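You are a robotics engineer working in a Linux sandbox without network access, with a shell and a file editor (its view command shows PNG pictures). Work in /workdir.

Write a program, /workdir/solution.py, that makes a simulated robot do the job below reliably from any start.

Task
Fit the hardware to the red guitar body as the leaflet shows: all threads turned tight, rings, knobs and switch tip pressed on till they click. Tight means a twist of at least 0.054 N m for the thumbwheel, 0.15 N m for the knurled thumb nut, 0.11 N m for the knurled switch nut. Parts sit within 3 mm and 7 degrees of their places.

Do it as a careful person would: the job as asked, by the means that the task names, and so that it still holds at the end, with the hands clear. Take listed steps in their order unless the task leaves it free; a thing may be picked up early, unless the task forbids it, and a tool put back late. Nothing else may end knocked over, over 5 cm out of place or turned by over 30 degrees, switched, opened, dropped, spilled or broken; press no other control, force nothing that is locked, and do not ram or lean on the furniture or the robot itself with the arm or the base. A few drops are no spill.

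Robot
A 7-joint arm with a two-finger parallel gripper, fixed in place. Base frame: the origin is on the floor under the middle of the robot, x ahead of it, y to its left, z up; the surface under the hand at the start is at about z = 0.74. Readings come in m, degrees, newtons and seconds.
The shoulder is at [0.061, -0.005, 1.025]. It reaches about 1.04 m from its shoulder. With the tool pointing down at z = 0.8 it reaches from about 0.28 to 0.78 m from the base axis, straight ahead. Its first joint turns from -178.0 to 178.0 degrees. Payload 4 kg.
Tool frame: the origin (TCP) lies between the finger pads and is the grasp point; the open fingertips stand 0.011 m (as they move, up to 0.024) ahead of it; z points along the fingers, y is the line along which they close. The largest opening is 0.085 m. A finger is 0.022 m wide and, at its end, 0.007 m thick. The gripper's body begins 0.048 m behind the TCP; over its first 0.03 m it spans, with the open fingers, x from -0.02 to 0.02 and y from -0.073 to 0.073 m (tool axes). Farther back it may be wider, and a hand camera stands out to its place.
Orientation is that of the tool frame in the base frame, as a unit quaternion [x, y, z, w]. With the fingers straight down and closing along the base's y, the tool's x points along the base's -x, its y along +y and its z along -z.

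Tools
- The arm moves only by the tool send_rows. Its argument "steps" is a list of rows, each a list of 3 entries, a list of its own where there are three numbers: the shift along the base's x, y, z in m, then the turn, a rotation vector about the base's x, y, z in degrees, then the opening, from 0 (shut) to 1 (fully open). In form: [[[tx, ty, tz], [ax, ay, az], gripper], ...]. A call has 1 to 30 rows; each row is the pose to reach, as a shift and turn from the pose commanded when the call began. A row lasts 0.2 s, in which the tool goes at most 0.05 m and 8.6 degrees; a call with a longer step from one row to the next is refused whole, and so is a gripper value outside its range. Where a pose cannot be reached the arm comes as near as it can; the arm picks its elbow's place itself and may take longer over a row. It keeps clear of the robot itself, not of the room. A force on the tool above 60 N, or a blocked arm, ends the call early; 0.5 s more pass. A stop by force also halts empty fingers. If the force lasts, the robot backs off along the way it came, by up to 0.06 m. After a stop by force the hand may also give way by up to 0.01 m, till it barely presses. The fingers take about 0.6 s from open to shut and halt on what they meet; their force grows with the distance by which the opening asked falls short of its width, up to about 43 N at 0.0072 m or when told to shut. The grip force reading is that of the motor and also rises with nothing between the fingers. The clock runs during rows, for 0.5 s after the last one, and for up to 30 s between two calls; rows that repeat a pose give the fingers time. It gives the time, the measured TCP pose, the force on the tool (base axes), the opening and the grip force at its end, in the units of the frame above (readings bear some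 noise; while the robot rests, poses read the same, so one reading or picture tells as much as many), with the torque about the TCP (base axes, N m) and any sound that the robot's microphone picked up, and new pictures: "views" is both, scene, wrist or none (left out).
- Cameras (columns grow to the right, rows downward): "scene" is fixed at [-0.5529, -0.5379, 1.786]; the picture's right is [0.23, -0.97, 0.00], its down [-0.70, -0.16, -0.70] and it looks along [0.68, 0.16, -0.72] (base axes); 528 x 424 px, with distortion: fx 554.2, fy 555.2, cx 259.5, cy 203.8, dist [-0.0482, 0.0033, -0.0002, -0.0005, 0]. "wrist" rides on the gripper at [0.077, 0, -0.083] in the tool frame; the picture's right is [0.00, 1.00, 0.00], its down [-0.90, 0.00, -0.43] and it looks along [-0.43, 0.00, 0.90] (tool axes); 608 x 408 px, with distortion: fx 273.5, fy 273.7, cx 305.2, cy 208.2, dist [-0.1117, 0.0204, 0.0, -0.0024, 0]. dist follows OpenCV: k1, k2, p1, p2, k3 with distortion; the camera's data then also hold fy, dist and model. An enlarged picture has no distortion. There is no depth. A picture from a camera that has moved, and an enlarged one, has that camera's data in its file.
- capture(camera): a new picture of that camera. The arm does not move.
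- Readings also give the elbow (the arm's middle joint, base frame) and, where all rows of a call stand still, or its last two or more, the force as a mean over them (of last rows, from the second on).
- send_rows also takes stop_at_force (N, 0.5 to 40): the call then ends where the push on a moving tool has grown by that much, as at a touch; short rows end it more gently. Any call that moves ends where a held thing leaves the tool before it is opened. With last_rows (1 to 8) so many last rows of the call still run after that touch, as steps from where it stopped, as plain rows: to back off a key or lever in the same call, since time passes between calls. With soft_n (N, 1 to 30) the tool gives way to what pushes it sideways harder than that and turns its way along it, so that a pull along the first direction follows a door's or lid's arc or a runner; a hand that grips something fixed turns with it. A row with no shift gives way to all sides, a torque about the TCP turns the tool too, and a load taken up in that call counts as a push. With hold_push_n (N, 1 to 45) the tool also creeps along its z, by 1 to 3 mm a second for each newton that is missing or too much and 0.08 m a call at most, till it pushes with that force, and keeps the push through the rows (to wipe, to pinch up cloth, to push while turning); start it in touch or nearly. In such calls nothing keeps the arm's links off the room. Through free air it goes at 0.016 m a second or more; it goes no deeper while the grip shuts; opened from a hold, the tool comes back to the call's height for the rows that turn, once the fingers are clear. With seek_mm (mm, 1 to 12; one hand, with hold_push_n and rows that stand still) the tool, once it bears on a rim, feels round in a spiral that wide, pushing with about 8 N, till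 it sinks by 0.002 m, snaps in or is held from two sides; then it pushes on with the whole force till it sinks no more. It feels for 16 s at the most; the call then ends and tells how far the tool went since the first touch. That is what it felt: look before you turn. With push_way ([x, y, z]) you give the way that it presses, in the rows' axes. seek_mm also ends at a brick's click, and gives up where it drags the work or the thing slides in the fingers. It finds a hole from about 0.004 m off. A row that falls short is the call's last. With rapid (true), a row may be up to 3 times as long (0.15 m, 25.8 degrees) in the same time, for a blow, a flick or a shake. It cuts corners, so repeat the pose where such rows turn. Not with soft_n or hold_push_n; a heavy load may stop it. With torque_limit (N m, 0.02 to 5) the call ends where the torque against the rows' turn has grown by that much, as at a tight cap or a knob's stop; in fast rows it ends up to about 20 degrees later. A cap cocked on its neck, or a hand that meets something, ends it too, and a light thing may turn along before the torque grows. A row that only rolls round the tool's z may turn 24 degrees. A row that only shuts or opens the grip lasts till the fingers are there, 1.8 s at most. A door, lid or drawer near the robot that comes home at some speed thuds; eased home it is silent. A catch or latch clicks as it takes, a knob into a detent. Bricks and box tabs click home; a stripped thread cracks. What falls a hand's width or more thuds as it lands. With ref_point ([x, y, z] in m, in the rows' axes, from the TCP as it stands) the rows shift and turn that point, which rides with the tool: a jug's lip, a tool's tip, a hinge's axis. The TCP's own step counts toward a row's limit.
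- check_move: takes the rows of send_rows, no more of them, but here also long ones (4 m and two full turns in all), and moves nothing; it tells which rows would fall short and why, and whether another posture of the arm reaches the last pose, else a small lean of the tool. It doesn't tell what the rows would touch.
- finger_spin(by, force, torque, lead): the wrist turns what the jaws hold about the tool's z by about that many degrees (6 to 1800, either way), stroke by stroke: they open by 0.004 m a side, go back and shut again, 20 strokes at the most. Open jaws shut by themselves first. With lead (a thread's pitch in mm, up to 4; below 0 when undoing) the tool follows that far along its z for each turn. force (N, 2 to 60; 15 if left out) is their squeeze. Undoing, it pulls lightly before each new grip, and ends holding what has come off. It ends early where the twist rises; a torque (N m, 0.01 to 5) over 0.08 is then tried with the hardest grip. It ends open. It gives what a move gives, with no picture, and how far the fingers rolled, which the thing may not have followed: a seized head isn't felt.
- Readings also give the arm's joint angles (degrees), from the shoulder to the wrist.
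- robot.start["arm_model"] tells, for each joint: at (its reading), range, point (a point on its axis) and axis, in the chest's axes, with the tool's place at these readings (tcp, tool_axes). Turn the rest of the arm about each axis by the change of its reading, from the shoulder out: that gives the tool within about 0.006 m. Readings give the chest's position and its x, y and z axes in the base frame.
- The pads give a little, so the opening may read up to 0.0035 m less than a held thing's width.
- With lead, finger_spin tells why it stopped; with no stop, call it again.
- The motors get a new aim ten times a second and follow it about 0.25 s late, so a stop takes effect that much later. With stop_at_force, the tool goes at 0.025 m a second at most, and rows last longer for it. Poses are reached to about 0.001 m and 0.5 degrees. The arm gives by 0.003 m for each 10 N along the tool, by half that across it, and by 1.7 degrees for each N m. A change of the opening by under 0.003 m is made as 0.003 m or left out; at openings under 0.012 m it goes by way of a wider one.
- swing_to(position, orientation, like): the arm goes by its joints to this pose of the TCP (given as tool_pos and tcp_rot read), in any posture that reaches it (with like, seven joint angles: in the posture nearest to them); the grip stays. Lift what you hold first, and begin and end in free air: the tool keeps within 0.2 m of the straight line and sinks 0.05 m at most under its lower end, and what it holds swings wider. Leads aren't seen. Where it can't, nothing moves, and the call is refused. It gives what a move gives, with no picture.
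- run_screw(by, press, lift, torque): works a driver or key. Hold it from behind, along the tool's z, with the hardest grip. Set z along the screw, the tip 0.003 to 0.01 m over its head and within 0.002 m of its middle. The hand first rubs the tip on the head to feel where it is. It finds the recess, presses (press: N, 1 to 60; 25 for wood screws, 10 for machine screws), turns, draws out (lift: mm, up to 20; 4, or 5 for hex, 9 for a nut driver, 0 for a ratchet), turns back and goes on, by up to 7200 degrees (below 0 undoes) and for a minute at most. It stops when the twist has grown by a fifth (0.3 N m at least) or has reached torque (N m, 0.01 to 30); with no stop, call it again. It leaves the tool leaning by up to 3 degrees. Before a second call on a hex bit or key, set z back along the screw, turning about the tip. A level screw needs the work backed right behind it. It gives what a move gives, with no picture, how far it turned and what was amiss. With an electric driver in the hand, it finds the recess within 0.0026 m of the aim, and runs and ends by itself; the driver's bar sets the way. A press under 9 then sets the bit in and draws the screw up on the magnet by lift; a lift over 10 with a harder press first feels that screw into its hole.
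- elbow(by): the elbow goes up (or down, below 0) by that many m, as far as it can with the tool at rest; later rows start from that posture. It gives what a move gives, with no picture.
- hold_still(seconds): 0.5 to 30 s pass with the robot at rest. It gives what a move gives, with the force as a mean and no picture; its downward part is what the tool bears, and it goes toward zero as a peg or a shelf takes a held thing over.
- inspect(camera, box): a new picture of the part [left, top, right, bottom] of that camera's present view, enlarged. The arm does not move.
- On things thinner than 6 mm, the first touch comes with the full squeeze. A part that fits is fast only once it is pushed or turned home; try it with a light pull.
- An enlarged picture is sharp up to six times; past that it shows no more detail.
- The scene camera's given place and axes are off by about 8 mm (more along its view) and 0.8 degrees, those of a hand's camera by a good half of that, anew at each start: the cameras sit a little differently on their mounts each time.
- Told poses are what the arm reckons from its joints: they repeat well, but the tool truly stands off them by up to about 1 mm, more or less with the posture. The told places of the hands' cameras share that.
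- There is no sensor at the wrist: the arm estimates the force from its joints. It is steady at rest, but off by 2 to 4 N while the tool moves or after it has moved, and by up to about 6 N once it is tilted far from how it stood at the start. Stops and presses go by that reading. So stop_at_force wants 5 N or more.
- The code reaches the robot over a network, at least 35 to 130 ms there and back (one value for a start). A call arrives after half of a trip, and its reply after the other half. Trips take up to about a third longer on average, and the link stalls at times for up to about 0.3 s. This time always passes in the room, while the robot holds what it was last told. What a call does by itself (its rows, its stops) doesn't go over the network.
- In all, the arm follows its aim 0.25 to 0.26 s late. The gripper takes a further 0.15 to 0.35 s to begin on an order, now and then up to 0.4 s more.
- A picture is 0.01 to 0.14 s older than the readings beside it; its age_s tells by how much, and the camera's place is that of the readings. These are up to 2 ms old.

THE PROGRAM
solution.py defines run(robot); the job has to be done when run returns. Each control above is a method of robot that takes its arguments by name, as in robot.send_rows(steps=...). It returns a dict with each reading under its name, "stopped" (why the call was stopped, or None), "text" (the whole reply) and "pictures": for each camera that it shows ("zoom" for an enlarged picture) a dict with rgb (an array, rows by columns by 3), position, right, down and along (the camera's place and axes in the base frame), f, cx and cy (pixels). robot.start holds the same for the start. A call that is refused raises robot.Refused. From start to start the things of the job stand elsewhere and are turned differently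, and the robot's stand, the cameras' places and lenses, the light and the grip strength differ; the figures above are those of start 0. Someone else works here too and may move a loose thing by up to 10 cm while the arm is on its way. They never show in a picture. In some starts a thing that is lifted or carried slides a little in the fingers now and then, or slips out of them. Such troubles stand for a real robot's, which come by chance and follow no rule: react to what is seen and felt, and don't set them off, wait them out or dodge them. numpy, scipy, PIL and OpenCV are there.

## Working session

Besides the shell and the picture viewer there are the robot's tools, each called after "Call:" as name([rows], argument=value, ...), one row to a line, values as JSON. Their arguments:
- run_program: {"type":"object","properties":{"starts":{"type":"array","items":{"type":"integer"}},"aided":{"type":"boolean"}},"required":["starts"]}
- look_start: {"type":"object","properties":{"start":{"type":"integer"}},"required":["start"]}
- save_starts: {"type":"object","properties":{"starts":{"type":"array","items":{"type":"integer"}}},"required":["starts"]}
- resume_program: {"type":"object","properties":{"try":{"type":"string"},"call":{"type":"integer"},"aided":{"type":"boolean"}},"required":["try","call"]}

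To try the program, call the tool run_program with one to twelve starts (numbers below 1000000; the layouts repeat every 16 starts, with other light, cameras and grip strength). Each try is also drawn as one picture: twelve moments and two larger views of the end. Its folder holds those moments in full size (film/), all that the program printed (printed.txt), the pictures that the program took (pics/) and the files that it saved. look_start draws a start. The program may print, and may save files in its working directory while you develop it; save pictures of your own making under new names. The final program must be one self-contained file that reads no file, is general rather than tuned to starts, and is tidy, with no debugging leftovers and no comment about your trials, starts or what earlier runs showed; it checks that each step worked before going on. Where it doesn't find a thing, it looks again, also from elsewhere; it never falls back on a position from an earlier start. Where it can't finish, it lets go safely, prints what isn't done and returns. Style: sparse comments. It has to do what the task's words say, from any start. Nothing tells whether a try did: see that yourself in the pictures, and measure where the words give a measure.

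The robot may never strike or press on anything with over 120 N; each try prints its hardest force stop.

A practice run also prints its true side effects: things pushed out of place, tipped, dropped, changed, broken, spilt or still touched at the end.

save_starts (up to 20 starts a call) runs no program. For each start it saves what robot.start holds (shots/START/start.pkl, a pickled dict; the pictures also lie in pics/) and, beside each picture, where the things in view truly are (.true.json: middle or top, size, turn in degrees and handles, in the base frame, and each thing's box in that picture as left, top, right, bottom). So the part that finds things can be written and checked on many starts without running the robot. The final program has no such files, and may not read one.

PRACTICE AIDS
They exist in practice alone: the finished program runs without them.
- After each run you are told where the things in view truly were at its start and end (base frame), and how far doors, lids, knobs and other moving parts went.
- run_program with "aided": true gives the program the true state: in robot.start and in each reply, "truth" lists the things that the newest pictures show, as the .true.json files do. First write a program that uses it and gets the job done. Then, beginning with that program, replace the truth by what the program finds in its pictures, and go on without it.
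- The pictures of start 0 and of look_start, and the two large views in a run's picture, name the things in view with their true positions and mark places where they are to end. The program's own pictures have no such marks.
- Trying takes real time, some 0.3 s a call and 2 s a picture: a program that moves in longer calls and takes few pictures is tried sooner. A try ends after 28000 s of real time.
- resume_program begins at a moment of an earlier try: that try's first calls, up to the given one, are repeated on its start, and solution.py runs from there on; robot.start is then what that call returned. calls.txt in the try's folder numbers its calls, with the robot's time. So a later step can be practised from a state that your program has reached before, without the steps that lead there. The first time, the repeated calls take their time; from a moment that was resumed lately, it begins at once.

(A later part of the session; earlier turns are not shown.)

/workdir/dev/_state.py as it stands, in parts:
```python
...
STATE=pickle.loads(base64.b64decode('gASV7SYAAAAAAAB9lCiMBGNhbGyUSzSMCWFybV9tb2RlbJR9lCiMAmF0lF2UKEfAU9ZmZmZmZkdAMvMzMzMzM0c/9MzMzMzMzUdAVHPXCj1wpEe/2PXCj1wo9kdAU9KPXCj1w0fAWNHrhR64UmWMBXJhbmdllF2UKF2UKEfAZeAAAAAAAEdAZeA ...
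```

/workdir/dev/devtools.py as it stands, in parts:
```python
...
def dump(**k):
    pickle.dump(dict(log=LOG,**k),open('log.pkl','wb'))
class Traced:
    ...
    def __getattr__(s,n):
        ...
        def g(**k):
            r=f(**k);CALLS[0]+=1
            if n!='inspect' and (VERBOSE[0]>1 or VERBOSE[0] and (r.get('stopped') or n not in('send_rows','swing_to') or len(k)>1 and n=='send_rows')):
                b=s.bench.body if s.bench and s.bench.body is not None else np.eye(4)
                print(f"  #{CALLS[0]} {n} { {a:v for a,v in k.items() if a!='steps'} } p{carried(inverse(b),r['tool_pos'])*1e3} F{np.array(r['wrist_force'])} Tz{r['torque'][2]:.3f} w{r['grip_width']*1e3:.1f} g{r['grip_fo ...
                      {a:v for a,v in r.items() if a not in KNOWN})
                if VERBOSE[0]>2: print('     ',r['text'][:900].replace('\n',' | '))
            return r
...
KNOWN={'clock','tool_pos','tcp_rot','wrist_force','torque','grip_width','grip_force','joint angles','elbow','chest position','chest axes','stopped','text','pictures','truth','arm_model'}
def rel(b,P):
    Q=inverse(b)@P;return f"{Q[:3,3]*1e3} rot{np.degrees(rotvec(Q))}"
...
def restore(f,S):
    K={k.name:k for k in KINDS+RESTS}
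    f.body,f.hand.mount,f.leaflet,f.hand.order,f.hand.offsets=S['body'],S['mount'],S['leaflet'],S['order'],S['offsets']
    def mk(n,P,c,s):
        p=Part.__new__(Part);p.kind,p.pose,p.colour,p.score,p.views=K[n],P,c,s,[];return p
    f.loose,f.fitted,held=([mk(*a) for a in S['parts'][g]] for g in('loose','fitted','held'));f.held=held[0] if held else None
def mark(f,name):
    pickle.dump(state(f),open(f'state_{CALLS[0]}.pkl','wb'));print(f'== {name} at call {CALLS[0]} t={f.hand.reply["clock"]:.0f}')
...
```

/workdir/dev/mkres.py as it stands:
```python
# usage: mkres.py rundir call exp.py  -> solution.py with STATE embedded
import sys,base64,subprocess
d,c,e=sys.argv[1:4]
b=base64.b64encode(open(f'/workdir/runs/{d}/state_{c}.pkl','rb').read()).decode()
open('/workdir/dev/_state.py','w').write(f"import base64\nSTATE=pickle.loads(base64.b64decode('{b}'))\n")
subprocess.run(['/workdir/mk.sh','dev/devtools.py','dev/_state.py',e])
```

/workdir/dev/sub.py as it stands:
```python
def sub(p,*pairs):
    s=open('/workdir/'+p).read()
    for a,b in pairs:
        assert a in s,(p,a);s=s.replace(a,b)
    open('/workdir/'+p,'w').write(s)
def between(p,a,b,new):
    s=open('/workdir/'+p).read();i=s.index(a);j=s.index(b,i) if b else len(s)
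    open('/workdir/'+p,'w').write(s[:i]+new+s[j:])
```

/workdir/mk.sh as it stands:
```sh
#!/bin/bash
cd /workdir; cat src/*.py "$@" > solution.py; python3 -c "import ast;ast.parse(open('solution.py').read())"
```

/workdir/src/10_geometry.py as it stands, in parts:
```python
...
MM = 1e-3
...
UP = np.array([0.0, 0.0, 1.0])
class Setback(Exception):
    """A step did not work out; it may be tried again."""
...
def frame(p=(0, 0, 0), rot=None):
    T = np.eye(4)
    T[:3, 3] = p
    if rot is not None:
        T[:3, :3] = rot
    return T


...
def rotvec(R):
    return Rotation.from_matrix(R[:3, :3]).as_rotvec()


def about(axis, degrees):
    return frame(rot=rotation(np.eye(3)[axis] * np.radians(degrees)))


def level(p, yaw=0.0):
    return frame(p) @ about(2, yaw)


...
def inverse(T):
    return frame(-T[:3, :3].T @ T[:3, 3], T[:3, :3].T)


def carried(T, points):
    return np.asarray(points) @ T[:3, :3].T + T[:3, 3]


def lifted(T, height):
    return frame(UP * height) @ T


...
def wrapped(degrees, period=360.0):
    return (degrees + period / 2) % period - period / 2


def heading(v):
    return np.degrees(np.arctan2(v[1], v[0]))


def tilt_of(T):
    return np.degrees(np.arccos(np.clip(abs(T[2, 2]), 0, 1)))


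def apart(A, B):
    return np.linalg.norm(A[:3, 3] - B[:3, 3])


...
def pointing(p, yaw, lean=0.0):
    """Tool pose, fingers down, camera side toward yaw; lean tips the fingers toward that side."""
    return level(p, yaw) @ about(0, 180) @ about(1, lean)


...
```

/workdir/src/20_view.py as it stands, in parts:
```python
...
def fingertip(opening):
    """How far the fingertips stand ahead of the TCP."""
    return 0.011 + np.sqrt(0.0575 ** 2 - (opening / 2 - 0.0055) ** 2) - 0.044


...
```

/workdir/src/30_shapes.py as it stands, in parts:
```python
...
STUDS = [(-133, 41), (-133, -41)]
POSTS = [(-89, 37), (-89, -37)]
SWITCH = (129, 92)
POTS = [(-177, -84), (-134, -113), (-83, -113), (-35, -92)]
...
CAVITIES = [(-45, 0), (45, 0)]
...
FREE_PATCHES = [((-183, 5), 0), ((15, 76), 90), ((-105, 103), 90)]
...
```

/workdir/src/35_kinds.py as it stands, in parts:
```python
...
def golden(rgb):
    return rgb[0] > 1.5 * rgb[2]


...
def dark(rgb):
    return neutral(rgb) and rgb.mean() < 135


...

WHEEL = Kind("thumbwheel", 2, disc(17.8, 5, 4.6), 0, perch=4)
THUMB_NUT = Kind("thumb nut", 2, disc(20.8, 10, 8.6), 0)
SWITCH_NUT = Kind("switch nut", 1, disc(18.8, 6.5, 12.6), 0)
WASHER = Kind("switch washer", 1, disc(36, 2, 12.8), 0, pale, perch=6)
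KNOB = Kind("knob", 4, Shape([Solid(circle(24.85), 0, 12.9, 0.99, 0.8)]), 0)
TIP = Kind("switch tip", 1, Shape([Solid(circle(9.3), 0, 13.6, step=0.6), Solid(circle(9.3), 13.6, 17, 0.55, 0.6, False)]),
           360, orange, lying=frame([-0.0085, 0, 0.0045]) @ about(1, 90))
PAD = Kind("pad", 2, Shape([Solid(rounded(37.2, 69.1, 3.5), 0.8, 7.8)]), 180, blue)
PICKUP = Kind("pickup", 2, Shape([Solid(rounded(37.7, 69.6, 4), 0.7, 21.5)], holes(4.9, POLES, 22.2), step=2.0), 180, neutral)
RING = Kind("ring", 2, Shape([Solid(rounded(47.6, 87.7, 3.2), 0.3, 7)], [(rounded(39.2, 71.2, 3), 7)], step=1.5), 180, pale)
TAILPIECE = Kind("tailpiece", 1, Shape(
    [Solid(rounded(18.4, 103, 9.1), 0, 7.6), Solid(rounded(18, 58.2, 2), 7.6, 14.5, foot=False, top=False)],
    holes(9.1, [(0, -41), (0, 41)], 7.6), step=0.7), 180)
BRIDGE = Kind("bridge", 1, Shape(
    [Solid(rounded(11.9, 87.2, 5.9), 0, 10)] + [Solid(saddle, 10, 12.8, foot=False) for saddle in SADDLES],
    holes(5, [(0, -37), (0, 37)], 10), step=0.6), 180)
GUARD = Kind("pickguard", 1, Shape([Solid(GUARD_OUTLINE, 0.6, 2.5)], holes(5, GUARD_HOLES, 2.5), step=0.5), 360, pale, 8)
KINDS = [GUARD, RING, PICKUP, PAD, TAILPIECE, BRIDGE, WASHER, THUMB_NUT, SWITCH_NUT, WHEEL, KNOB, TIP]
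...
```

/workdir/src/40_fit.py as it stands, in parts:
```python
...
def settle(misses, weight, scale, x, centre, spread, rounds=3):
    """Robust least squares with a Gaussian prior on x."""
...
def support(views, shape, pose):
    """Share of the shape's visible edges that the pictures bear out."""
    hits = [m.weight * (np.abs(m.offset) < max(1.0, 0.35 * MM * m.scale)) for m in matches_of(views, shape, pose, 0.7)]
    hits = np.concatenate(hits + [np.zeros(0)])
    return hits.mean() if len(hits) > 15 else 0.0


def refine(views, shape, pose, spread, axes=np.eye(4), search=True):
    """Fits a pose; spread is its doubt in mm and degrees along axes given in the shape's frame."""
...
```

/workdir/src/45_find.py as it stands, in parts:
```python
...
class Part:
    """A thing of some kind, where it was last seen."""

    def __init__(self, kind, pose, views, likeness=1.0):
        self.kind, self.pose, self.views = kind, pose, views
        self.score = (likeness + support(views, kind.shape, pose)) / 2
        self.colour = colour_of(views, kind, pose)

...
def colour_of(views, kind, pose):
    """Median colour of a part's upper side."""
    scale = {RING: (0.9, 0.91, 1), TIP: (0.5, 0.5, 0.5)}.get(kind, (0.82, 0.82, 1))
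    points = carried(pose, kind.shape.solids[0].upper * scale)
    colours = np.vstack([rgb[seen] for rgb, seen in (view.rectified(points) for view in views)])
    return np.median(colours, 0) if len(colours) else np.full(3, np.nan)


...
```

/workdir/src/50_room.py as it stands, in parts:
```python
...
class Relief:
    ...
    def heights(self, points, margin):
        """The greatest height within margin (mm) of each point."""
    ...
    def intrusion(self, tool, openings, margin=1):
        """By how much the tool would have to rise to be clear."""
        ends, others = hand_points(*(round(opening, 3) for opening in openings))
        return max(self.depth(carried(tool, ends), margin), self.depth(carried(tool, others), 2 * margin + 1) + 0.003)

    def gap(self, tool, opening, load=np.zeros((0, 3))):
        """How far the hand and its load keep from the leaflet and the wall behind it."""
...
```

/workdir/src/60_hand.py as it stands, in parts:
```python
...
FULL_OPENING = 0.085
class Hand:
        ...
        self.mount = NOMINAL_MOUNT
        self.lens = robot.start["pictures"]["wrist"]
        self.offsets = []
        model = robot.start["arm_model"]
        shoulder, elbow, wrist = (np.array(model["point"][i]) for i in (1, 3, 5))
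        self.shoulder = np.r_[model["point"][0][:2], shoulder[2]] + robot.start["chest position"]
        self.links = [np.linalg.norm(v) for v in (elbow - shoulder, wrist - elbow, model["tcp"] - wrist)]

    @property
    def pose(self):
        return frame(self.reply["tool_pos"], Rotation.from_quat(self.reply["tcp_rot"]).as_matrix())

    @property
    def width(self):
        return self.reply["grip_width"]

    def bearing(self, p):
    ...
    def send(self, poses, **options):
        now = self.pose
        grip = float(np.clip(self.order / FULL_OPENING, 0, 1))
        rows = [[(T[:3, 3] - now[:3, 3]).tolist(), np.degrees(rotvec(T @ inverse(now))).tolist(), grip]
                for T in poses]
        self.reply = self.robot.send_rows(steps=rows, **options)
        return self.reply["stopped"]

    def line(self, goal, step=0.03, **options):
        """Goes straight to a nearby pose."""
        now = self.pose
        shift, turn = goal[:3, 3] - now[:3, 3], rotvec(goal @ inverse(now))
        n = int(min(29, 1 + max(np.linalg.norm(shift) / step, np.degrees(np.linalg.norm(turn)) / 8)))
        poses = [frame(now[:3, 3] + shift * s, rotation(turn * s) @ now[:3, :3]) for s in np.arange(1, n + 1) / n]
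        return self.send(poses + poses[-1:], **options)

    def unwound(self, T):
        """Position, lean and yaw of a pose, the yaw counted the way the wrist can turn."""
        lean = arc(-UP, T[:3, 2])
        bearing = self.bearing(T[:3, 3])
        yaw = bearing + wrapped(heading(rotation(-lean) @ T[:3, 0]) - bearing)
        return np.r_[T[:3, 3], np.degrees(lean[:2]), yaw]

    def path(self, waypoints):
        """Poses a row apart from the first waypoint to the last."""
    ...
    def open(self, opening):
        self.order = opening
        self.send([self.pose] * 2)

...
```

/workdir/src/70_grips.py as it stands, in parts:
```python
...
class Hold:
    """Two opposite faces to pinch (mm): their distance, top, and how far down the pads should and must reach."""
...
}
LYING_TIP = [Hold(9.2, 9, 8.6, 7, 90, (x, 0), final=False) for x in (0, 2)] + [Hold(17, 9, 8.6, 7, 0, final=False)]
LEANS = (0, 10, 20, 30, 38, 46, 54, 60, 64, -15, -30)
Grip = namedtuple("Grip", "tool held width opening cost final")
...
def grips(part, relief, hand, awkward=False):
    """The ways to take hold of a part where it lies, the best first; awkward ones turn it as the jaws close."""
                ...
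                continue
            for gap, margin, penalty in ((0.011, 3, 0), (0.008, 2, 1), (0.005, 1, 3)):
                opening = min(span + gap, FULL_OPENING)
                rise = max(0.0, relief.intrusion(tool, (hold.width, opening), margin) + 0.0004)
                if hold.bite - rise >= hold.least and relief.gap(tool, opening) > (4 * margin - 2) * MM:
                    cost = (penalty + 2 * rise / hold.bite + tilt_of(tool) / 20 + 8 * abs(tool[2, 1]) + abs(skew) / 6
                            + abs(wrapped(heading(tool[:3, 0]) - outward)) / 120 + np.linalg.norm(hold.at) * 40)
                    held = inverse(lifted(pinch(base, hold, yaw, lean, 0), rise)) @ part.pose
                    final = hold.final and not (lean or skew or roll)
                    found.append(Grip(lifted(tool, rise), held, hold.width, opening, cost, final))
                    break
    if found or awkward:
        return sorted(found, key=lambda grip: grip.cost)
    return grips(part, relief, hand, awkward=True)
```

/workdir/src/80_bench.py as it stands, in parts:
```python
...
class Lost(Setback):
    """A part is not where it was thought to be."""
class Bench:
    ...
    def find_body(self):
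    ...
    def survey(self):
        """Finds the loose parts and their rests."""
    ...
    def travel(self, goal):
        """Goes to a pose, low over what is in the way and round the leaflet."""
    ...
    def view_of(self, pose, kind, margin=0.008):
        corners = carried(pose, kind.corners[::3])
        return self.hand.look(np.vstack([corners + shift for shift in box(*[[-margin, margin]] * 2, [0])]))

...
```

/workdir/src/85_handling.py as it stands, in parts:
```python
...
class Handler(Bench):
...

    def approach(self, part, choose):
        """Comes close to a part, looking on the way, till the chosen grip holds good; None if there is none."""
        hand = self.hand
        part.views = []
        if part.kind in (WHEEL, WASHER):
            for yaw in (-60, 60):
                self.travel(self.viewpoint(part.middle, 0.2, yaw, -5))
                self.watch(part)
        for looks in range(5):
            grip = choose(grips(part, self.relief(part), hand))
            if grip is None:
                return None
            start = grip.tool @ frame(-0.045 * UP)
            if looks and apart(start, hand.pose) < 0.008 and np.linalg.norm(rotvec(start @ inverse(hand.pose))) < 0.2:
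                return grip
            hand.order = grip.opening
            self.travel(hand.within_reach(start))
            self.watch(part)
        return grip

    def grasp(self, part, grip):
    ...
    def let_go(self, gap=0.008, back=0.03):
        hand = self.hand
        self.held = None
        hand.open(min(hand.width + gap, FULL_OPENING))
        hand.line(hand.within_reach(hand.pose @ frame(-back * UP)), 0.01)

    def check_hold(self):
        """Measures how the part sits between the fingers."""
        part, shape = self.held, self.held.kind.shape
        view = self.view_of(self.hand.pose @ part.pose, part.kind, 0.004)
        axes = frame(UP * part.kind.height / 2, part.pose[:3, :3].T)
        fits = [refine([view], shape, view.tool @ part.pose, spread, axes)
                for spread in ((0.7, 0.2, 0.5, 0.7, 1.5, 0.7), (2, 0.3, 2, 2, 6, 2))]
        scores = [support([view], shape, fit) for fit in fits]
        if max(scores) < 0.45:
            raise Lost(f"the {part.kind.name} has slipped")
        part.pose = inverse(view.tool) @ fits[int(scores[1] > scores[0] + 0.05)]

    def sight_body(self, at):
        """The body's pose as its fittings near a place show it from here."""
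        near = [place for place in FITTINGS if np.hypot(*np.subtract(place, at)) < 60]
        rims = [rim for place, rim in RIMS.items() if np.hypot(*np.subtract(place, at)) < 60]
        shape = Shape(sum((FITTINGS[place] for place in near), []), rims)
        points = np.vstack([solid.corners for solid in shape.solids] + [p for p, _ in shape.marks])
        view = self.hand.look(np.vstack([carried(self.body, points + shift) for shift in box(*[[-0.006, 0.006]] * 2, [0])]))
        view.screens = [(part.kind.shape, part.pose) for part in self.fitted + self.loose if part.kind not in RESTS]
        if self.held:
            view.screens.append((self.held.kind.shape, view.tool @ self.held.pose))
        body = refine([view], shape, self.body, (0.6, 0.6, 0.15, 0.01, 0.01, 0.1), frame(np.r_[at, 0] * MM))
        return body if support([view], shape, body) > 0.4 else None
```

View /workdir/start0/pics/000_scene.png

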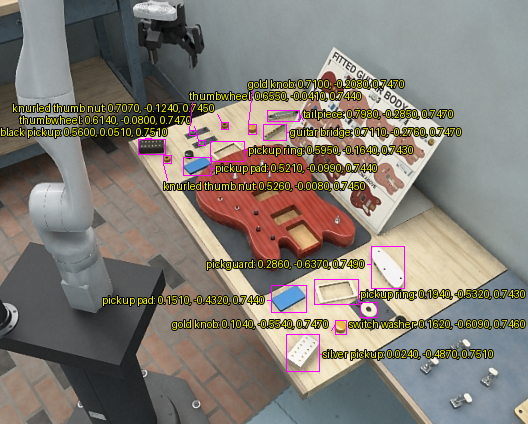

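```bash
cd /workdir && cat > src/87_fitting.py <<'EOF'


# ---------------------------------------------------------------- the job

class Job:
    """A part's place on the body: its foot's height there and where it first meets the fitting, in mm."""

    def __init__(self, name, kind, at, seat, entry, torque=None, press=False):
        self.name, self.kind, self.at, self.torque, self.press = name, kind, at, torque, press
        self.seat, self.depth = level(np.r_[at, seat] * MM), (entry - seat) * MM

    def suits(self, part, others):
        if self.kind is KNOB:
            return part.kind is KNOB and golden(part.colour) == ("gold" in self.name)
        if self.kind is PICKUP:
            return part.kind is PICKUP and dark(part.colour) == ("black" in self.name)
        return part.kind is self.kind


JOBS = ([Job("thumbwheel", WHEEL, at, 3.1, 19.1, torque=0.11) for at in POSTS]
        + [Job("switch washer", WASHER, SWITCH, 0, 21), Job("tailpiece", TAILPIECE, (-133, 0), 2.1, 21.1),
           Job("switch nut", SWITCH_NUT, SWITCH, 2, 21, torque=0.2)]
        + [Job("thumb nut", THUMB_NUT, at, 9.7, 21.1, torque=0.25) for at in STUDS]
        + [Job("pad", PAD, at, -20, 0) for at in CAVITIES]
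        + [Job(f"{colour} pickup", PICKUP, at, -12, 0) for colour, at in zip(("black", "silver"), CAVITIES)]
        + [Job("ring", RING, at, 0, 10, press=True) for at in CAVITIES]
        + [Job("pickguard", GUARD, (48.8, -73.3), 6.6, 13.2), Job("bridge", BRIDGE, (-89, 0), 8.1, 19.1),
           Job("switch tip", TIP, SWITCH, 12, 21, press=True)]
        + [Job(f"{colour} knob", KNOB, at, 2.3, 12.2, press=True)
           for colour, at in zip(("black", "black", "gold", "gold"), POTS)])


class Fitter(Handler):
    """Fits the parts one by one."""

    def fetch(self, job):
        """Ends with a suitable part in a grip in which it can be fitted."""
        for _ in range(4):
            parts = [part for part in self.loose if job.suits(part, self.loose)]
            if not parts:
                raise Lost(f"no {job.name} is in sight")
            part = min(parts, key=lambda p: min([g.cost for g in grips(p, self.relief(p), self.hand)] + [99]))
            grip = self.approach(part)
            self.grasp(part, grip)
            if grip.final:
                return
            self.set_aside()
        raise Setback(f"the {job.name} cannot be taken upright")

    def insert(self, job):
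        hand, part = self.hand, self.held
        turn, _ = self.placing(self.body @ job.seat, job.depth - 0.003)

        def tool(body, height):
            return lifted(body @ job.seat @ about(2, turn) @ inverse(part.pose), height)
        self.travel(tool(self.body, job.depth + 0.022))
        self.check_hold()
        body = self.sight_body(job.at)
        hand.settle(tool(body, job.depth + 0.002))
        rise = max(-0.001, self.relief().intrusion(tool(body, 0), (hand.width, hand.width + 0.006)) + 0.0008)
        short = hand.lower(tool(body, rise))
        print("   short", short / MM, "foot", rel(body, hand.pose @ part.pose))
        self.let_go(0.006)
        part.pose, part.views = body @ job.seat @ about(2, turn), []
        self.fitted.append(part)
        return part

    def gauge(self, job, part):
        """How a part sits on its place, seen from here."""
        view = self.view_of(part.pose, part.kind)
        view.screens = [(other.kind.shape, other.pose) for other in self.fitted if other is not part]
        pose = refine([view], part.kind.shape, part.pose, (0.4, 0.4, 2, 1.5, 1.5, 0.5))
        print("   gauge", rel(self.body @ job.seat, pose), support([view], part.kind.shape, pose))
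        return pose

    def tighten(self, job, part):
        hand = self.hand
        body = self.sight_body(job.at)
        axis = carried(body, job.seat[:3, 3])
        tool = pointing(axis + UP * (fingertip(part.kind.width) + SPIN[job.kind]), heading(body[:3, 1]))
        hand.order = part.kind.width + 0.008
        hand.settle(lifted(tool, 0.02))
        hand.settle(tool)
        for _ in range(4):
            hand.reply = self.robot.finger_spin(by=1800, force=15, torque=job.torque, lead=0.05)
            if hand.reply["stopped"]:
                break
        hand.line(lifted(hand.pose, 0.035))

    def press(self, job, part):
        hand = self.hand
        opening = 0.073 if job.kind is RING else 0.0
        top = carried(part.pose, UP * part.kind.height)
        tool = pointing(top + UP * fingertip(opening), heading(self.body[:3, 1]) + 90 * (job.kind is RING))
        hand.order = opening
        self.travel(lifted(tool, 0.025))
        hand.settle(lifted(tool, 0.012))
        hand.lower(lifted(tool, -0.002))
        for force in (10, 20, 30, 40):
            hand.send([hand.pose] * 15, hold_push_n=force)
            print("   ", hand.reply["text"][-300:].replace("\n", " | "))
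        hand.line(lifted(tool, 0.035))

    def fit(self, job):
        self.fetch(job)
        part = self.insert(job)
        self.gauge(job, part)
        if job.torque:
            self.tighten(job, part)
            self.gauge(job, part)
        elif job.press:
            self.press(job, part)
            self.gauge(job, part)


SPIN = {WHEEL: -0.0008, SWITCH_NUT: 0.0012, THUMB_NUT: 0.0076}
EOF
python3 - <<'EOF'
import sys;sys.path.insert(0,'dev')
from sub import *
sub('src/60_hand.py',('''    def unwound(self, T):''','''    def settle(self, goal):
        """Goes to a nearby pose and makes up for what the arm falls short of it."""
        self.line(goal, 0.01, rest=3)
        if apart(self.pose, goal) > 0.0002 or np.linalg.norm(rotvec(goal @ inverse(self.pose))) > 0.004:
            self.line(goal, rest=3)

    def lower(self, goal, force=7):
        """Creeps to a pose till something is touched; tells how far short of it the tool is."""
        self.line(goal, 0.001, stop_at_force=force)
        return apart(self.pose, goal)

    def unwound(self, T):'''),
('def line(self, goal, step=0.03, **options):','def line(self, goal, step=0.03, rest=1, **options):'),
('n = int(min(29, 1 + max','n = int(min(30 - rest, 1 + max'),
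('poses + poses[-1:], **options','poses + poses[-1:] * rest, **options'))
between('src/70_grips.py','LYING_TIP =','LEANS =','''LYING_TIP = [Hold(9.2, 9, 8.6, 7, 90, (1, 0)), Hold(9.2, 9, 8.6, 7, 90, (-1, 0), final=False),
             Hold(17, 9, 8.6, 7, 0, final=False)]
''')
sub('src/70_grips.py',('''                    final = hold.final and not (lean or skew or roll)
                    found.append(Grip(lifted(tool, rise), held, hold.width, opening, cost, final))''',
'''                    final = hold.final and not (skew or roll) and (held[2, 2] < -0.78 if lying else not lean)
                    found.append(Grip(lifted(tool, rise), held, hold.width, opening, cost + 4 * (not final), final))'''))
sub('src/85_handling.py',('def approach(self, part, choose):','def approach(self, part):'),
('till the chosen grip holds good; None if there is none."""','till the best grip holds good."""'),
('''            grip = choose(grips(part, self.relief(part), hand))
            if grip is None:
                return None
''','''            grip = next(iter(grips(part, self.relief(part), hand)), None)
            if grip is None:
                raise Setback(f"there is no room to grip the {part.kind.name}")
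'''),
('''    def check_hold(self):''','''    def placing(self, seat, allowance):
        """The turn of the held part about a seat's axis that suits the arm best, and its cost."""
        hand, relief, part = self.hand, self.relief(), self.held
        options = []
        for turn in range(0, 360, 10 if part.kind is TIP else part.kind.period or 10):
            tool = seat @ about(2, turn) @ inverse(part.pose)
            joints = hand.joints(lifted(tool, 0.04)) and hand.joints(tool)
            if joints and relief.gap(tool, hand.width + 0.008) > 0.01:
                rise = max(0.0, relief.intrusion(tool, (hand.width, hand.width + 0.008), 2))
                options.append((rise / 0.002 + abs(joints[6]) / 90 + abs(joints[4]) / 90, turn))
        if not options:
            raise Setback(f"the {part.kind.name} cannot be brought to its place")
        return min(options)[::-1]

    def resting_places(self):
        """Poses on the body's free top for the held part, the easiest first."""
        hand, relief, part = self.hand, self.relief(), self.held
        options = []
        for (at, _), yaw in product(FREE_PATCHES, range(0, 360, 15)):
            pose = self.body @ level(np.r_[at, 0] * MM, yaw) @ part.kind.lying
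            tool = pose @ inverse(part.pose)
            rim = carried(pose, part.kind.corners * (1.1, 1.1, 1))
            joints = hand.joints(lifted(tool, 0.03)) and hand.joints(tool)
            if (joints and np.abs(np.r_[relief.heights(rim, 0), relief.heights(rim, 3)] - self.body[2, 3]).max() < MM
                    and relief.gap(tool, hand.width + 0.01) > 0.01):
                rise = max(0.0, relief.intrusion(tool, (hand.width, hand.width + 0.01), 3))
                if rise < 0.004:
                    options.append((rise / MM + abs(joints[6]) / 60 + abs(joints[4]) / 90, len(options), pose, rise))
        return [option[2:] for option in sorted(options)]

    def set_aside(self):
        """Lays the held part on the body where it can be taken in a better grip."""
        hand, relief, part = self.hand, self.relief(), self.held
        places = self.resting_places()
        if not places:
            raise Setback(f"there is no place to lay the {part.kind.name} down")
        pose, rise = next((place for place in places if any(
            grip.final for grip in grips(Part(part.kind, place[0]), relief, hand))), places[0])
        self.travel(lifted(pose @ inverse(part.pose), 0.025))
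        self.check_hold()
        tool = pose @ inverse(part.pose)
        hand.line(lifted(tool, rise + 0.006), 0.01, rest=2)
        hand.lower(lifted(tool, rise - 0.001))
        self.let_go(0.01)
        part.pose = pose
        self.loose.append(part)

    def check_hold(self):'''))
between('src/45_find.py','    def __init__(self, kind, pose, views','    @property','''    def __init__(self, kind, pose, views=(), likeness=1.0):
        self.kind, self.pose, self.views = kind, pose, views
        if views:
            self.score = (likeness + support(views, kind.shape, pose)) / 2
            self.colour = colour_of(views, kind, pose)

''')
sub('src/85_handling.py',('''        return body if support([view], shape, body) > 0.4 else None''','''        return body if support([view], shape, body) > 0.4 else self.body'''))
EOF
cat >> dev/devtools.py <<'EOF'
def _wrap(name,show):
    g=getattr(Fitter,name)
    def h(s,*a,**k):
        r=g(s,*a,**k)
        if VERBOSE[0]: print(f' [{CALLS[0]}] {name}',show(s,a,r))
        return r
    setattr(Fitter,name,h)
_wrap('approach',lambda s,a,r:f"{a[0].kind.name} {rel(s.table,a[0].pose)} final={r.final} cost={r.cost:.1f} tilt={tilt_of(r.tool):.0f} open={r.opening*1e3:.0f} held={r.held[:3,3]*1e3}")
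_wrap('grasp',lambda s,a,r:f"w={s.hand.width*1e3:.1f} g={s.hand.reply['grip_force']:.0f}")
_wrap('set_aside',lambda s,a,r:rel(s.body,s.loose[-1].pose))
_wrap('sight_body',lambda s,a,r:'unseen' if r is s.body else rel(s.body@level(np.r_[a[0],0]*MM),r@level(np.r_[a[0],0]*MM)))
_ch=Fitter.check_hold
def _c(s):
    P=s.held.pose.copy();_ch(s);Q=s.held.pose
    print(f' [{CALLS[0]}] check_hold shift',(Q-P)[:3,3]*1e3,'rot',np.degrees(rotvec(Q@inverse(P))),f'w={s.hand.width*1e3:.1f}')
Fitter.check_hold=_c
EOF
cat > dev/e10.py <<'EOF'
def run(robot):
    R=Traced(robot);f=Fitter(R);R.bench=f;hand=f.hand
    try:
        if 'STATE' in globals(): restore(f,STATE)
        else:
            f.find_body();f.survey();print([(p.kind.name,round(float(p.score),2)) for p in f.loose],f.leaflet);mark(f,'surveyed')
        for job in JOBS[len(f.fitted):]:
            print('=====',job.name,job.at)
            f.fit(job);mark(f,'done')
    except Exception: _tb.print_exc(file=__import__('sys').stdout)
    dump()
    print('.\n'*800)
EOF
python3 - <<'EOF'
import sys;sys.path.insert(0,'/workdir/dev')
from sub import *
sub('dev/devtools.py',("""                      {a:v for a,v in r.items() if a not in KNOWN})""","""                      {a:v for a,v in r.items() if a not in KNOWN and not a.startswith(('joints allow','stopped in','mean f'))})"""),
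("stop={r['stopped']}","stop={str(r['stopped'])[:60]}"))
sub('dev/e10.py',("    print('.\\n'*800)\n",""))
EOF
python3 dev/mkres.py 014_start9 26 dev/e10.py
```

```text
(no output)
```

Call:
resume_program(try="014_start9", call=26)

```text
start 9: the program ran to its end; ended at 1127 s after 194 calls; force stops 0; side effects: none; picture: runs/017_start9/film.png
truly, at the start (base frame, m): pickup pad middle [0.08, -0.46, 0.744], turned -138.0 degrees; silver pickup middle [0.005, -0.504, 0.751], turned 101.0 degrees; pickup pad middle [0.448, -0.064, 0.744], turned -134.0 degrees; black pickup middle [0.529, -0.042, 0.751], turned -55.0 degrees; guitar bridge middle [0.723, -0.249, 0.747], turned -46.0 degrees; tailpiece middle [0.759, -0.349, 0.747], turned -122.0 degrees; switch washer middle [0.139, -0.623, 0.749], turned -135.0 degrees; pickguard middle [0.259, -0.675, 0.749], turned -141.0 degrees; pickup ring middle [0.169, -0.567, 0.743], turned 41.0 degrees; pickup ring middle [0.558, -0.17, 0.743], turned 72.0 degrees; thumbwheel middle [0.586, -0.117, 0.744], turned -127.0 degrees; knurled thumb nut middle [0.58, 0.015, 0.745], turned -99.0 degrees; thumbwheel middle [0.607, -0.07, 0.751], turned -135.0 degrees; knurled thumb nut middle [0.438, -0.116, 0.745], turned -48.0 degrees; gold knob middle [0.025, -0.591, 0.747], turned 152.0 degrees; gold knob middle [0.629, -0.241, 0.747], turned 114.0 degrees
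truly, at the end (base frame, m): pickup pad middle [0.08, -0.46, 0.744], turned -138.0 degrees; silver pickup middle [0.005, -0.504, 0.751], turned 101.0 degrees; pickup pad middle [0.454, -0.06, 0.744], turned -133.0 degrees; black pickup middle [0.529, -0.042, 0.751], turned -55.0 degrees; guitar bridge middle [0.723, -0.249, 0.747], turned -46.0 degrees; tailpiece middle [0.45, -0.291, 0.795], turned -134.0 degrees; switch washer middle [0.328, -0.541, 0.787], turned -100.0 degrees; pickguard middle [0.259, -0.675, 0.749], turned -141.0 degrees; pickup ring middle [0.169, -0.567, 0.743], turned 41.0 degrees; pickup ring middle [0.558, -0.17, 0.743], turned 72.0 degrees; knurled thumb nut middle [0.478, -0.32, 0.801], turned -143.0 degrees; thumbwheel middle [0.445, -0.348, 0.792], turned -175.0 degrees; gold knob middle [0.629, -0.241, 0.747], turned 114.0 degrees; black knob middle [0.294, -0.789, 0.747], turned 142.0 degrees; black knob middle [0.708, -0.148, 0.747], turned -72.0 degrees; knurled switch nut middle [0.329, -0.541, 0.791], turned -105.0 degrees
0.070 w31.2 g0 stop=the twist at the wrist rose to the torque asked for {'fingers rolled': 643.0, 'strokes': 7}
   gauge [ 0.98 -0.28  1.84] rot[  0.59  -0.06 -40.12] 0.9238574894314463
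== done at call 186 t=898
===== thumb nut (-133, -41)
 [190] approach thumb nut [-248.68 -132.2     0.42] rot[ 0.    0.03 -0.  ] final=True cost=0.4 tilt=0 open=32 held=[-0.    0.   26.54]
  #192 send_rows {'stop_at_force': 8} p[-249.   -132.22  -18.89] F[-0.9  0.4  0.3] Tz0.200 w32.3 g0 stop=None {}
 [194] grasp w=19.6 g=43
 [196] check_hold shift [ 0.42  0.03 -0.1 ] rot [-0.12 -0.75  0.01] w=19.1
 [197] sight_body [ 0.49 -0.81 -0.05] rot[ 0.    0.   -0.03]
  #200 send_rows {'stop_at_force': 7} p[-132.5   -41.79   44.91] F[-0.4 -0.4  1.4] Tz0.080 w19.1 g43 stop=stopped in row 7: the force on the tool changed by as much a {}
   short 3.2351998401189617 foot [-132.91  -40.65   17.57] rot[  0.1    0.09 -59.77]
   gauge [ 0.79 -0.69 -2.68] rot[  0.46   0.33 -60.04] 0.5532143548155991
 [204] sight_body [ 0.62 -0.66  0.04] rot[ 0.    0.   -0.02]
  #209 finger_spin {'by': 1800, 'force': 15, 'torque': 0.25, 'lead': 0.05} p[-132.57  -41.72   40.61] F[-0.1 -1.9  1.4] Tz0.170 w29.3 g0 stop=None {'fingers rolled': 920.0, 'strokes': 6}
  #210 finger_spin {'by': 1800, 'force': 15, 'torque': 0.25, 'lead': 0.05} p[-132.5   -41.65   40.61] F[ 0.1 -0.5 -0.9] Tz-0.050 w29.3 g0 stop=None {'fingers rolled': 720.0, 'strokes': 7}
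  #211 finger_spin {'by': 1800, 'force': 15, 'torque': 0.25, 'lead': 0.05} p[-133.63  -41.65   40.71] F[-0.5 -0.6  1. ] Tz-0.030 w29.3 g0 stop=the twist at the wrist rose to the torque asked for {'fingers rolled': 464.0, 'strokes': 5}
   gauge [ 0.63 -0.61  1.41] rot[  0.8    0.21 -60.47] 0.8961638484682356
== done at call 213 t=1114
===== pad (-45, 0)
 [215] approach pad [-292.42 -162.01    0.42] rot[0.11 0.01 0.62] final=True cost=0.3 tilt=0 open=48 held=[ 0.   -0.   27.45]
  #217 send_rows {'stop_at_force': 8} p[-292.59 -161.76  -18.59] F[-0.7 -0.9  0.8] Tz-0.070 w48.4 g0 stop=None {}
Traceback (most recent call last):
  File "solution.py", line 1448, in run
    f.fit(job);mark(f,'done')
    ~~~~~^^^^^
  File "solution.py", line 1366, in fit
    self.fetch(job)
    ~~~~~~~~~~^^^^^
  File "solution.py", line 1305, in fetch
    self.grasp(part, grip)
    ~~~~~~~~~~^^^^^^^^^^^^
  File "solution.py", line 1425, in h
    r=g(s,*a,**k)
  File "solution.py", line 1179, in grasp
    raise Lost(f"the {part.kind.name} was not gripped")
<run_path>.Lost: the pad was not gripped
```

```bash
cd /workdir && cut -c1-260 runs/017_start9/printed.txt | head -90; tail -5 runs/017_start9/calls.txt
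```

```text
===== thumbwheel (-89, 37)
 [33] approach thumbwheel [-400.43  -45.15    8.22] rot[-0.03  0.02 -0.  ] final=True cost=0.0 tilt=0 open=29 held=[ 0.    0.   23.39]
  #35 send_rows {'stop_at_force': 8} p[-400.63  -45.5   -14.89] F[-0.2 -0.6  1.8] Tz0.000 w28.8 g0 stop=None {}
 [37] grasp w=17.6 g=37
 [39] check_hold shift [ 0.15 -0.04 -0.04] rot [ 0.12  0.   -0.04] w=17.6
 [40] sight_body [ 0.3  -0.03 -0.11] rot[-0.    0.   -0.01]
  #43 send_rows {'stop_at_force': 7} p[-88.68  36.96  28.71] F[-0.8  0.3  1. ] Tz0.000 w17.6 g37 stop=stopped in row 17: the force on the tool changed by as much  {}
   short 3.488157995559446 foot [-88.69  37.1    5.87] rot[ -0.23  -0.01 -40.13]
   gauge [0.26 0.   2.55] rot[  0.04   0.45 -39.87] 0.8488141112882672
 [47] sight_body [ 0.24 -0.05  0.21] rot[-0.   -0.    0.01]
  #52 finger_spin {'by': 1800, 'force': 15, 'torque': 0.11, 'lead': 0.05} p[-88.54  36.4   26.31] F[ 0.3 -0.1  1. ] Tz-0.030 w26.4 g0 stop=None {'fingers rolled': 920.0, 'strokes': 6}
  #53 finger_spin {'by': 1800, 'force': 15, 'torque': 0.11, 'lead': 0.05} p[-88.47  36.61  25.71] F[-0.7 -0.8  0.1] Tz0.020 w25.5 g0 stop=the twist at the wrist rose to the torque asked for {'fingers rolled': 155.0, 'strokes': 3}
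   gauge [ 0.29 -0.13  0.1 ] rot[ -0.08  -0.5  -40.06] 0.8880261505833109
== done at call 55 t=183
===== thumbwheel (-89, -37)
 [61] approach thumbwheel [-351.78  -27.1     1.17] rot[-0.05 -0.   -0.  ] final=True cost=0.8 tilt=0 open=29 held=[ 0.    0.   25.29]
  #63 send_rows {'stop_at_force': 8} p[-352.15  -27.06  -19.49] F[-0.3 -0.3  0.1] Tz0.070 w28.4 g0 stop=None {}
 [65] grasp w=18.0 g=40
 [67] check_hold shift [-0.03 -0.17 -0.12] rot [-0.33 -0.07  0.5 ] w=18.0
 [68] sight_body [ 0.35 -0.42 -0.16] rot[-0.    0.    0.04]
  #71 send_rows {'stop_at_force': 7} p[-88.45 -37.71  30.61] F[-0.4 -1.3  1.2] Tz0.100 w18.0 g40 stop=stopped in row 16: the force on the tool changed by as much  {}
   short 3.38190316877848 foot [-88.74 -37.38   5.45] rot[  0.    -0.05 -10.36]
   gauge [ 0.63 -0.3   2.51] rot[  0.74  -0.47 -10.29] 0.8532735085831239
 [75] sight_body [ 0.54 -0.45  0.12] rot[-0.    0.    0.11]
  #80 finger_spin {'by': 1800, 'force': 15, 'torque': 0.11, 'lead': 0.05} p[-88.67 -37.78  25.31] F[ 0.1 -0.2  1.1] Tz-0.050 w27.3 g0 stop=None {'fingers rolled': 930.0, 'strokes': 6}
  #81 finger_spin {'by': 1800, 'force': 15, 'torque': 0.11, 'lead': 0.05} p[-88.95 -37.35  25.21] F[-0.9 -0.7  1.1] Tz0.070 w26.4 g0 stop=the twist at the wrist rose to the torque asked for {'fingers rolled': 126.0, 'strokes': 3}
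   gauge [ 0.31 -0.72  0.24] rot[  0.18  -0.25 -10.18] 0.891598820913839
== done at call 83 t=315
===== switch washer (129, 92)
 [89] approach switch washer [320.99  15.15   8.15] rot[-0.21 -0.02 -0.  ] final=True cost=0.0 tilt=0 open=47 held=[ 0.    0.   21.12]
  #91 send_rows {'stop_at_force': 8} p[321.18  15.25 -17.19] F[-0.2 -0.6  2.4] Tz0.080 w47.5 g0 stop=None {}
 [93] grasp w=35.6 g=54
 [95] check_hold shift [0.06 0.52 0.1 ] rot [-0.26 -0.07 -0.11] w=35.6
 [96] sight_body [ 0.09 -0.33  0.08] rot[ 0. -0. -0.]
  #99 send_rows {'stop_at_force': 7} p[128.54  92.02  23.71] F[-0.2 -2.8  1.5] Tz0.140 w35.6 g54 stop=None {}
   short 0.5593258437436058 foot [128.55  92.22   2.57] rot[ 0.15  0.04 20.15]
   gauge [-0.47 -0.16  0.4 ] rot[-0.2   0.12 20.03] 0.8620426980669861
== done at call 102 t=350
===== tailpiece (-133, 0)
 [107] approach tailpiece [-310.62  258.53    0.21] rot[ 0.   -0.   12.82] final=False cost=8.7 tilt=20 open=23 held=[-23.19  -0.    21.54]
  #109 send_rows {'stop_at_force': 8} p[-313.68  272.02  -17.59] F[-1.2 -2.4  0.4] Tz0.340 w23.1 g0 stop=None {}
 [111] grasp w=18.7 g=51
 [114] check_hold shift [-0.42 -0.12  0.38] rot [ 0.23 -0.45  0.37] w=18.7
  #116 send_rows {'stop_at_force': 7} p[-186.46   19.1    28.81] F[ 0.5 -0.8  3. ] Tz0.060 w18.7 g52 stop=None {}
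 [118] set_aside [-183.    5.    0.] rot[-0.  0. 15.]
 [120] approach tailpiece [-182.79    6.11   46.53] rot[-0.07 -0.01 15.32] final=True cost=0.0 tilt=0 open=29 held=[ 0.   -0.   25.88]
  #122 send_rows {'stop_at_force': 8} p[-183.19    6.8    26.01] F[-0.2 -0.5  0.5] Tz0.120 w28.8 g0 stop=None {}
 [124] grasp w=18.7 g=45
 [126] check_hold shift [ 0.07 -0.04 -0.47] rot [-0.14  0.36 -0.04] w=18.7
 [127] sight_body [ 0.31 -0.44 -0.  ] rot[-0.    0.    0.03]
  #130 send_rows {'stop_at_force': 7} p[-132.84    0.5    28.11] F[-0.3  0.6  2. ] Tz0.130 w18.7 g45 stop=None {}
   short 1.81618986004215 foot [-132.98    0.35    2.9 ] rot[ 0.23 -0.06 -0.3 ]
   gauge [ 0.23 -0.13  1.46] rot[ 0.78  0.5  -0.17] 0.7113959039995063
== done at call 133 t=404
===== switch nut (129, 92)
 [136] approach switch nut [ 210.76 -131.15    0.22] rot[0.01 0.02 0.  ] final=True cost=0.4 tilt=0 open=30 held=[ 0.    0.   25.06]
  #138 send_rows {'stop_at_force': 8} p[ 210.55 -131.61  -20.69] F[ 0.2 -1.2  1.6] Tz0.010 w29.9 g0 stop=None {}
 [140] grasp w=18.5 g=41
 [142] check_hold shift [ 0.54  0.67 -0.24] rot [ 0.42 -0.22 -0.57] w=18.5
 [143] sight_body [-0.01 -0.18  0.04] rot[ 0. -0. -0.]
  #146 send_rows {'stop_at_force': 7} p[128.47  91.39  32.31] F[-0.8 -0.6  0.8] Tz0.000 w18.5 g41 stop=stopped in row 20: the force on the tool changed by as much  {}
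   short 4.942118975256356 foot [129.24  92.31   8.12] rot[ 0.15 -0.12 60.  ]
   gauge [-0.04 -0.35  5.64] rot[ 0.3   1.01 60.37] 0.8316273525530515
 [150] sight_body [ 0.13 -0.25 -0.01] rot[-0. -0.  0.]
  #155 finger_spin {'by': 1800, 'force': 15, 'torque': 0.2, 'lead': 0.05} p[129.04  91.81  25.91] F[-0.6  0.4  0.9] Tz-0.050 w27.9 g0 stop=None {'fingers rolled': 930.0, 'strokes': 6}
  #156 finger_spin {'by': 1800, 'force': 15, 'torque': 0.2, 'lead': 0.05} p[129.32  91.67  25.81] F[ 0.2 -1.3  1.2] Tz0.020 w48.4 g0 stop=None {'fingers rolled': 370.0, 'strokes': 6}
  #157 finger_spin {'by': 1800, 'force': 15, 'torque': 0.2, 'lead': 0.05} p[129.25  92.17  25.71] F[ 0.6 -0.7  0.8] Tz0.120 w28.4 g0 stop=None {'fingers rolled': 510.0, 'strokes': 7}
  #158 finger_spin {'by': 1800, 'force': 15, 'torque': 0.2, 'lead': 0.05} p[129.39  91.32  25.81] F[-0.8 -0.9  1.7] Tz0.090 w28.4 g0 stop=the twist at the wrist rose to the torque asked for {'fingers rolled': 157.0, 'strokes': 3}
   gauge [ 0.26 -0.64  0.4 ] rot[ 0.13 -0.21 59.93] 0.8316345471282338
== done at call 160 t=655
===== thumb nut (-133, 41)
 [163] approach thumb nut [-441.08 -124.41    0.43] rot[0.02 0.04 0.  ] final=True cost=0.0 tilt=0 open=32 held=[-0.   -0.   26.28]
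  #165 send_rows {'stop_at_force': 8} p[-441.06 -124.53  -19.7 ] F[-0.8 -0.9  1.6] Tz0.050 w32.3 g0 stop=None {}
 [167] grasp w=20.5 g=55
 [169] check_hold shift [-0.28  0.3   0.07] rot [-0.32  0.08  0.38] w=20.5
 [170] sight_body [ 0.6  -0.35 -0.05] rot[ 0.    0.   -0.06]
  #173 send_rows {'stop_at_force': 7} p[-132.67   40.87   44.01] F[-0.5 -2.3  0.9] Tz-0.060 w20.5 g54 stop=stopped in row 6: the force on the tool changed by as much a {}
   short 9.212225574583808 foot [-133.05   40.76   17.91] rot[ -0.28  -0.22 -39.98]
   gauge [0.69 0.22 0.45] rot[ -1.48  -1.31 -40.04] 0.5317541993889873
 [177] sight_body [ 0.56 -0.46 -0.03] rot[0.   0.   0.01]
  #182 finger_spin {'by': 1800, 'force': 15, 'torque': 0.25, 'lead': 0.05} p[-132.39   40.59   40.61] F[-1.4 -1.3  0.7] Tz0.020 w31.7 g0 stop=None {'fingers rolled': 810.0, 'strokes': 9}
  #183 finger_spin {'by': 1800, 'force': 15, 'torque': 0.25, 'lead': 0.05} p[-132.6    40.8    40.51] F[-0.3 -1.4  1.7] Tz0.090 w31.2 g0 stop=None {'fingers rolled': 566.0, 'strokes': 8}
  #184 finger_spin {'by': 1800, 'force': 15, 'torque': 0.25, 'lead': 0.05} p[-132.11   41.16   40.61] F[ 0.1 -0.5  0.5] Tz-0.070 w31.2 g0 stop=the twist at the wrist rose to the torque asked for {'fingers rolled': 643.0, 'strokes': 7}
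   gauge [ 0.98 -0.28  1.84] rot[  0.59  -0.06 -40.12] 0.9238574894314463
== done at call 186 t=898
===== thumb nut (-133, -41)
 [190] approach thumb nut [-248.68 -132.2     0.42] rot[ 0.    0.03 -0.  ] final=True cost=0.4 tilt=0 open=32 held=[-0.    0.   26.54]
  #192 send_rows {'stop_at_force': 8} p[-249.   -132.22  -18.89] F[-0.9  0.4  0.3] Tz0.200 w32.3 g0 stop=None {}
 [194] grasp w=19.6 g=43
 [196] check_hold shift [ 0.42  0.03 -0.1 ] rot [-0.12 -0.75  0.01] w=19.1
216 1119.4 s send_rows
217 1122.3 s send_rows
218 1123.7 s send_rows
219 1125.9 s send_rows
220 1127.2 s send_rows
```

View /workdir/runs/017_start9/film.png

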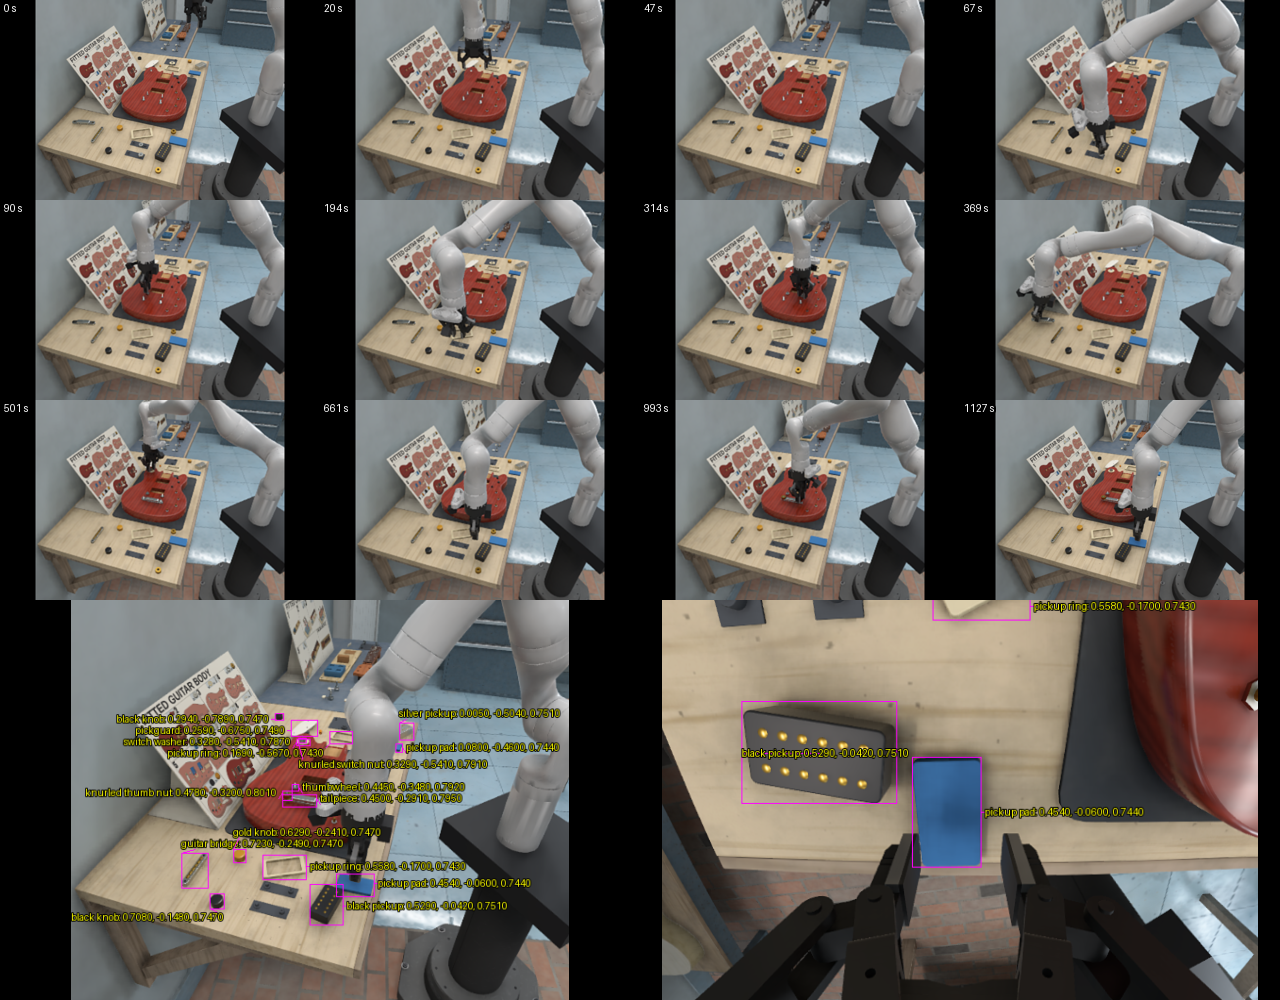

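```bash
cd /workdir && cat > dev/e11.py <<'EOF'
def run(robot):
    R=Traced(robot);f=Fitter(R);R.bench=f;hand=f.hand
    try:
        restore(f,STATE);VERBOSE[0]=0
        def yaw(name,p):
            r=R.inspect(camera='wrist',box=[0,0,608,408])
            T=[t for t in r.get('truth',[]) if name in t['name'] and np.linalg.norm(np.array(t['centre'][:2])-p[:2])<.01]
            return [(t['yaw'],t['centre'][2]) for t in T]
        def roll(d,step,lim,ref=None):
            g=float(np.clip(hand.order/FULL_OPENING,0,1));n=int(abs(d)/step);y0=heading(hand.pose[:3,0])
            k={} if ref is None else dict(ref_point=(ref-hand.pose[:3,3]).tolist())
            hand.reply=R.send_rows(steps=[[[0,0,0],[0,0,-d*(i+1)/n],g] for i in range(n)],torque_limit=lim,**k)
            return f"lim {lim} turned {wrapped(y0-heading(hand.pose[:3,0])):.1f} Tz {hand.reply['torque'][2]:.2f} stop {str(hand.reply['stopped'])[:70]} w {hand.width*1e3:.1f} {hand.reply.get('sound','')}"
        for lim in (.02,.04,.08):
            print('free',roll(120,20,lim));print('free',roll(-120,5,lim))
        for name,at,tipz,off,w in(('thumb nut',STUDS[1],11.5,6,.021),('thumb nut',STUDS[0],11.5,6,.021),('switch nut',SWITCH,3,0,.019),('thumbwheel',POSTS[0],2,0,.018)):
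            p=carried(f.body,np.r_[at,0]*MM);hand.order=w+.008
            T=pointing(p+UP*(tipz*MM+.0238)+f.body[:3,1]*off*MM*np.sign(at[1]),heading(f.body[:3,1]))
            T=frame(p)@about(2,25)@frame(-p)@T
            f.travel(lifted(T,.03));print(name,yaw(name,p));hand.settle(lifted(T,.02));hand.lower(T);hand.open(0)
            for lim in (.08,.15,.2,.3,.4,.6):
                print(roll(9,.5,lim,p),yaw(name,p));
                hand.open(w+.008);hand.settle(T);hand.open(0)
            hand.open(w+.008);hand.line(lifted(T,.03))
        job=JOBS[7];part=min((p for p in f.loose if p.kind is PAD),key=lambda p:p.pose[0,3]*-1)
        grip=f.approach(part);VERBOSE[0]=2
        hand.line(grip.tool @ frame(-0.03 * UP));hand.line(grip.tool, 0.003, stop_at_force=8);f.view_of(part.pose,PAD)
        for w in (.04,.037,.034,.031,.028):
            hand.open(w);f.view_of(part.pose,PAD)
    except Exception: _tb.print_exc(file=__import__('sys').stdout)
    dump()
EOF
python3 dev/mkres.py 017_start9 213 dev/e11.py
```

```text
(no output)
```

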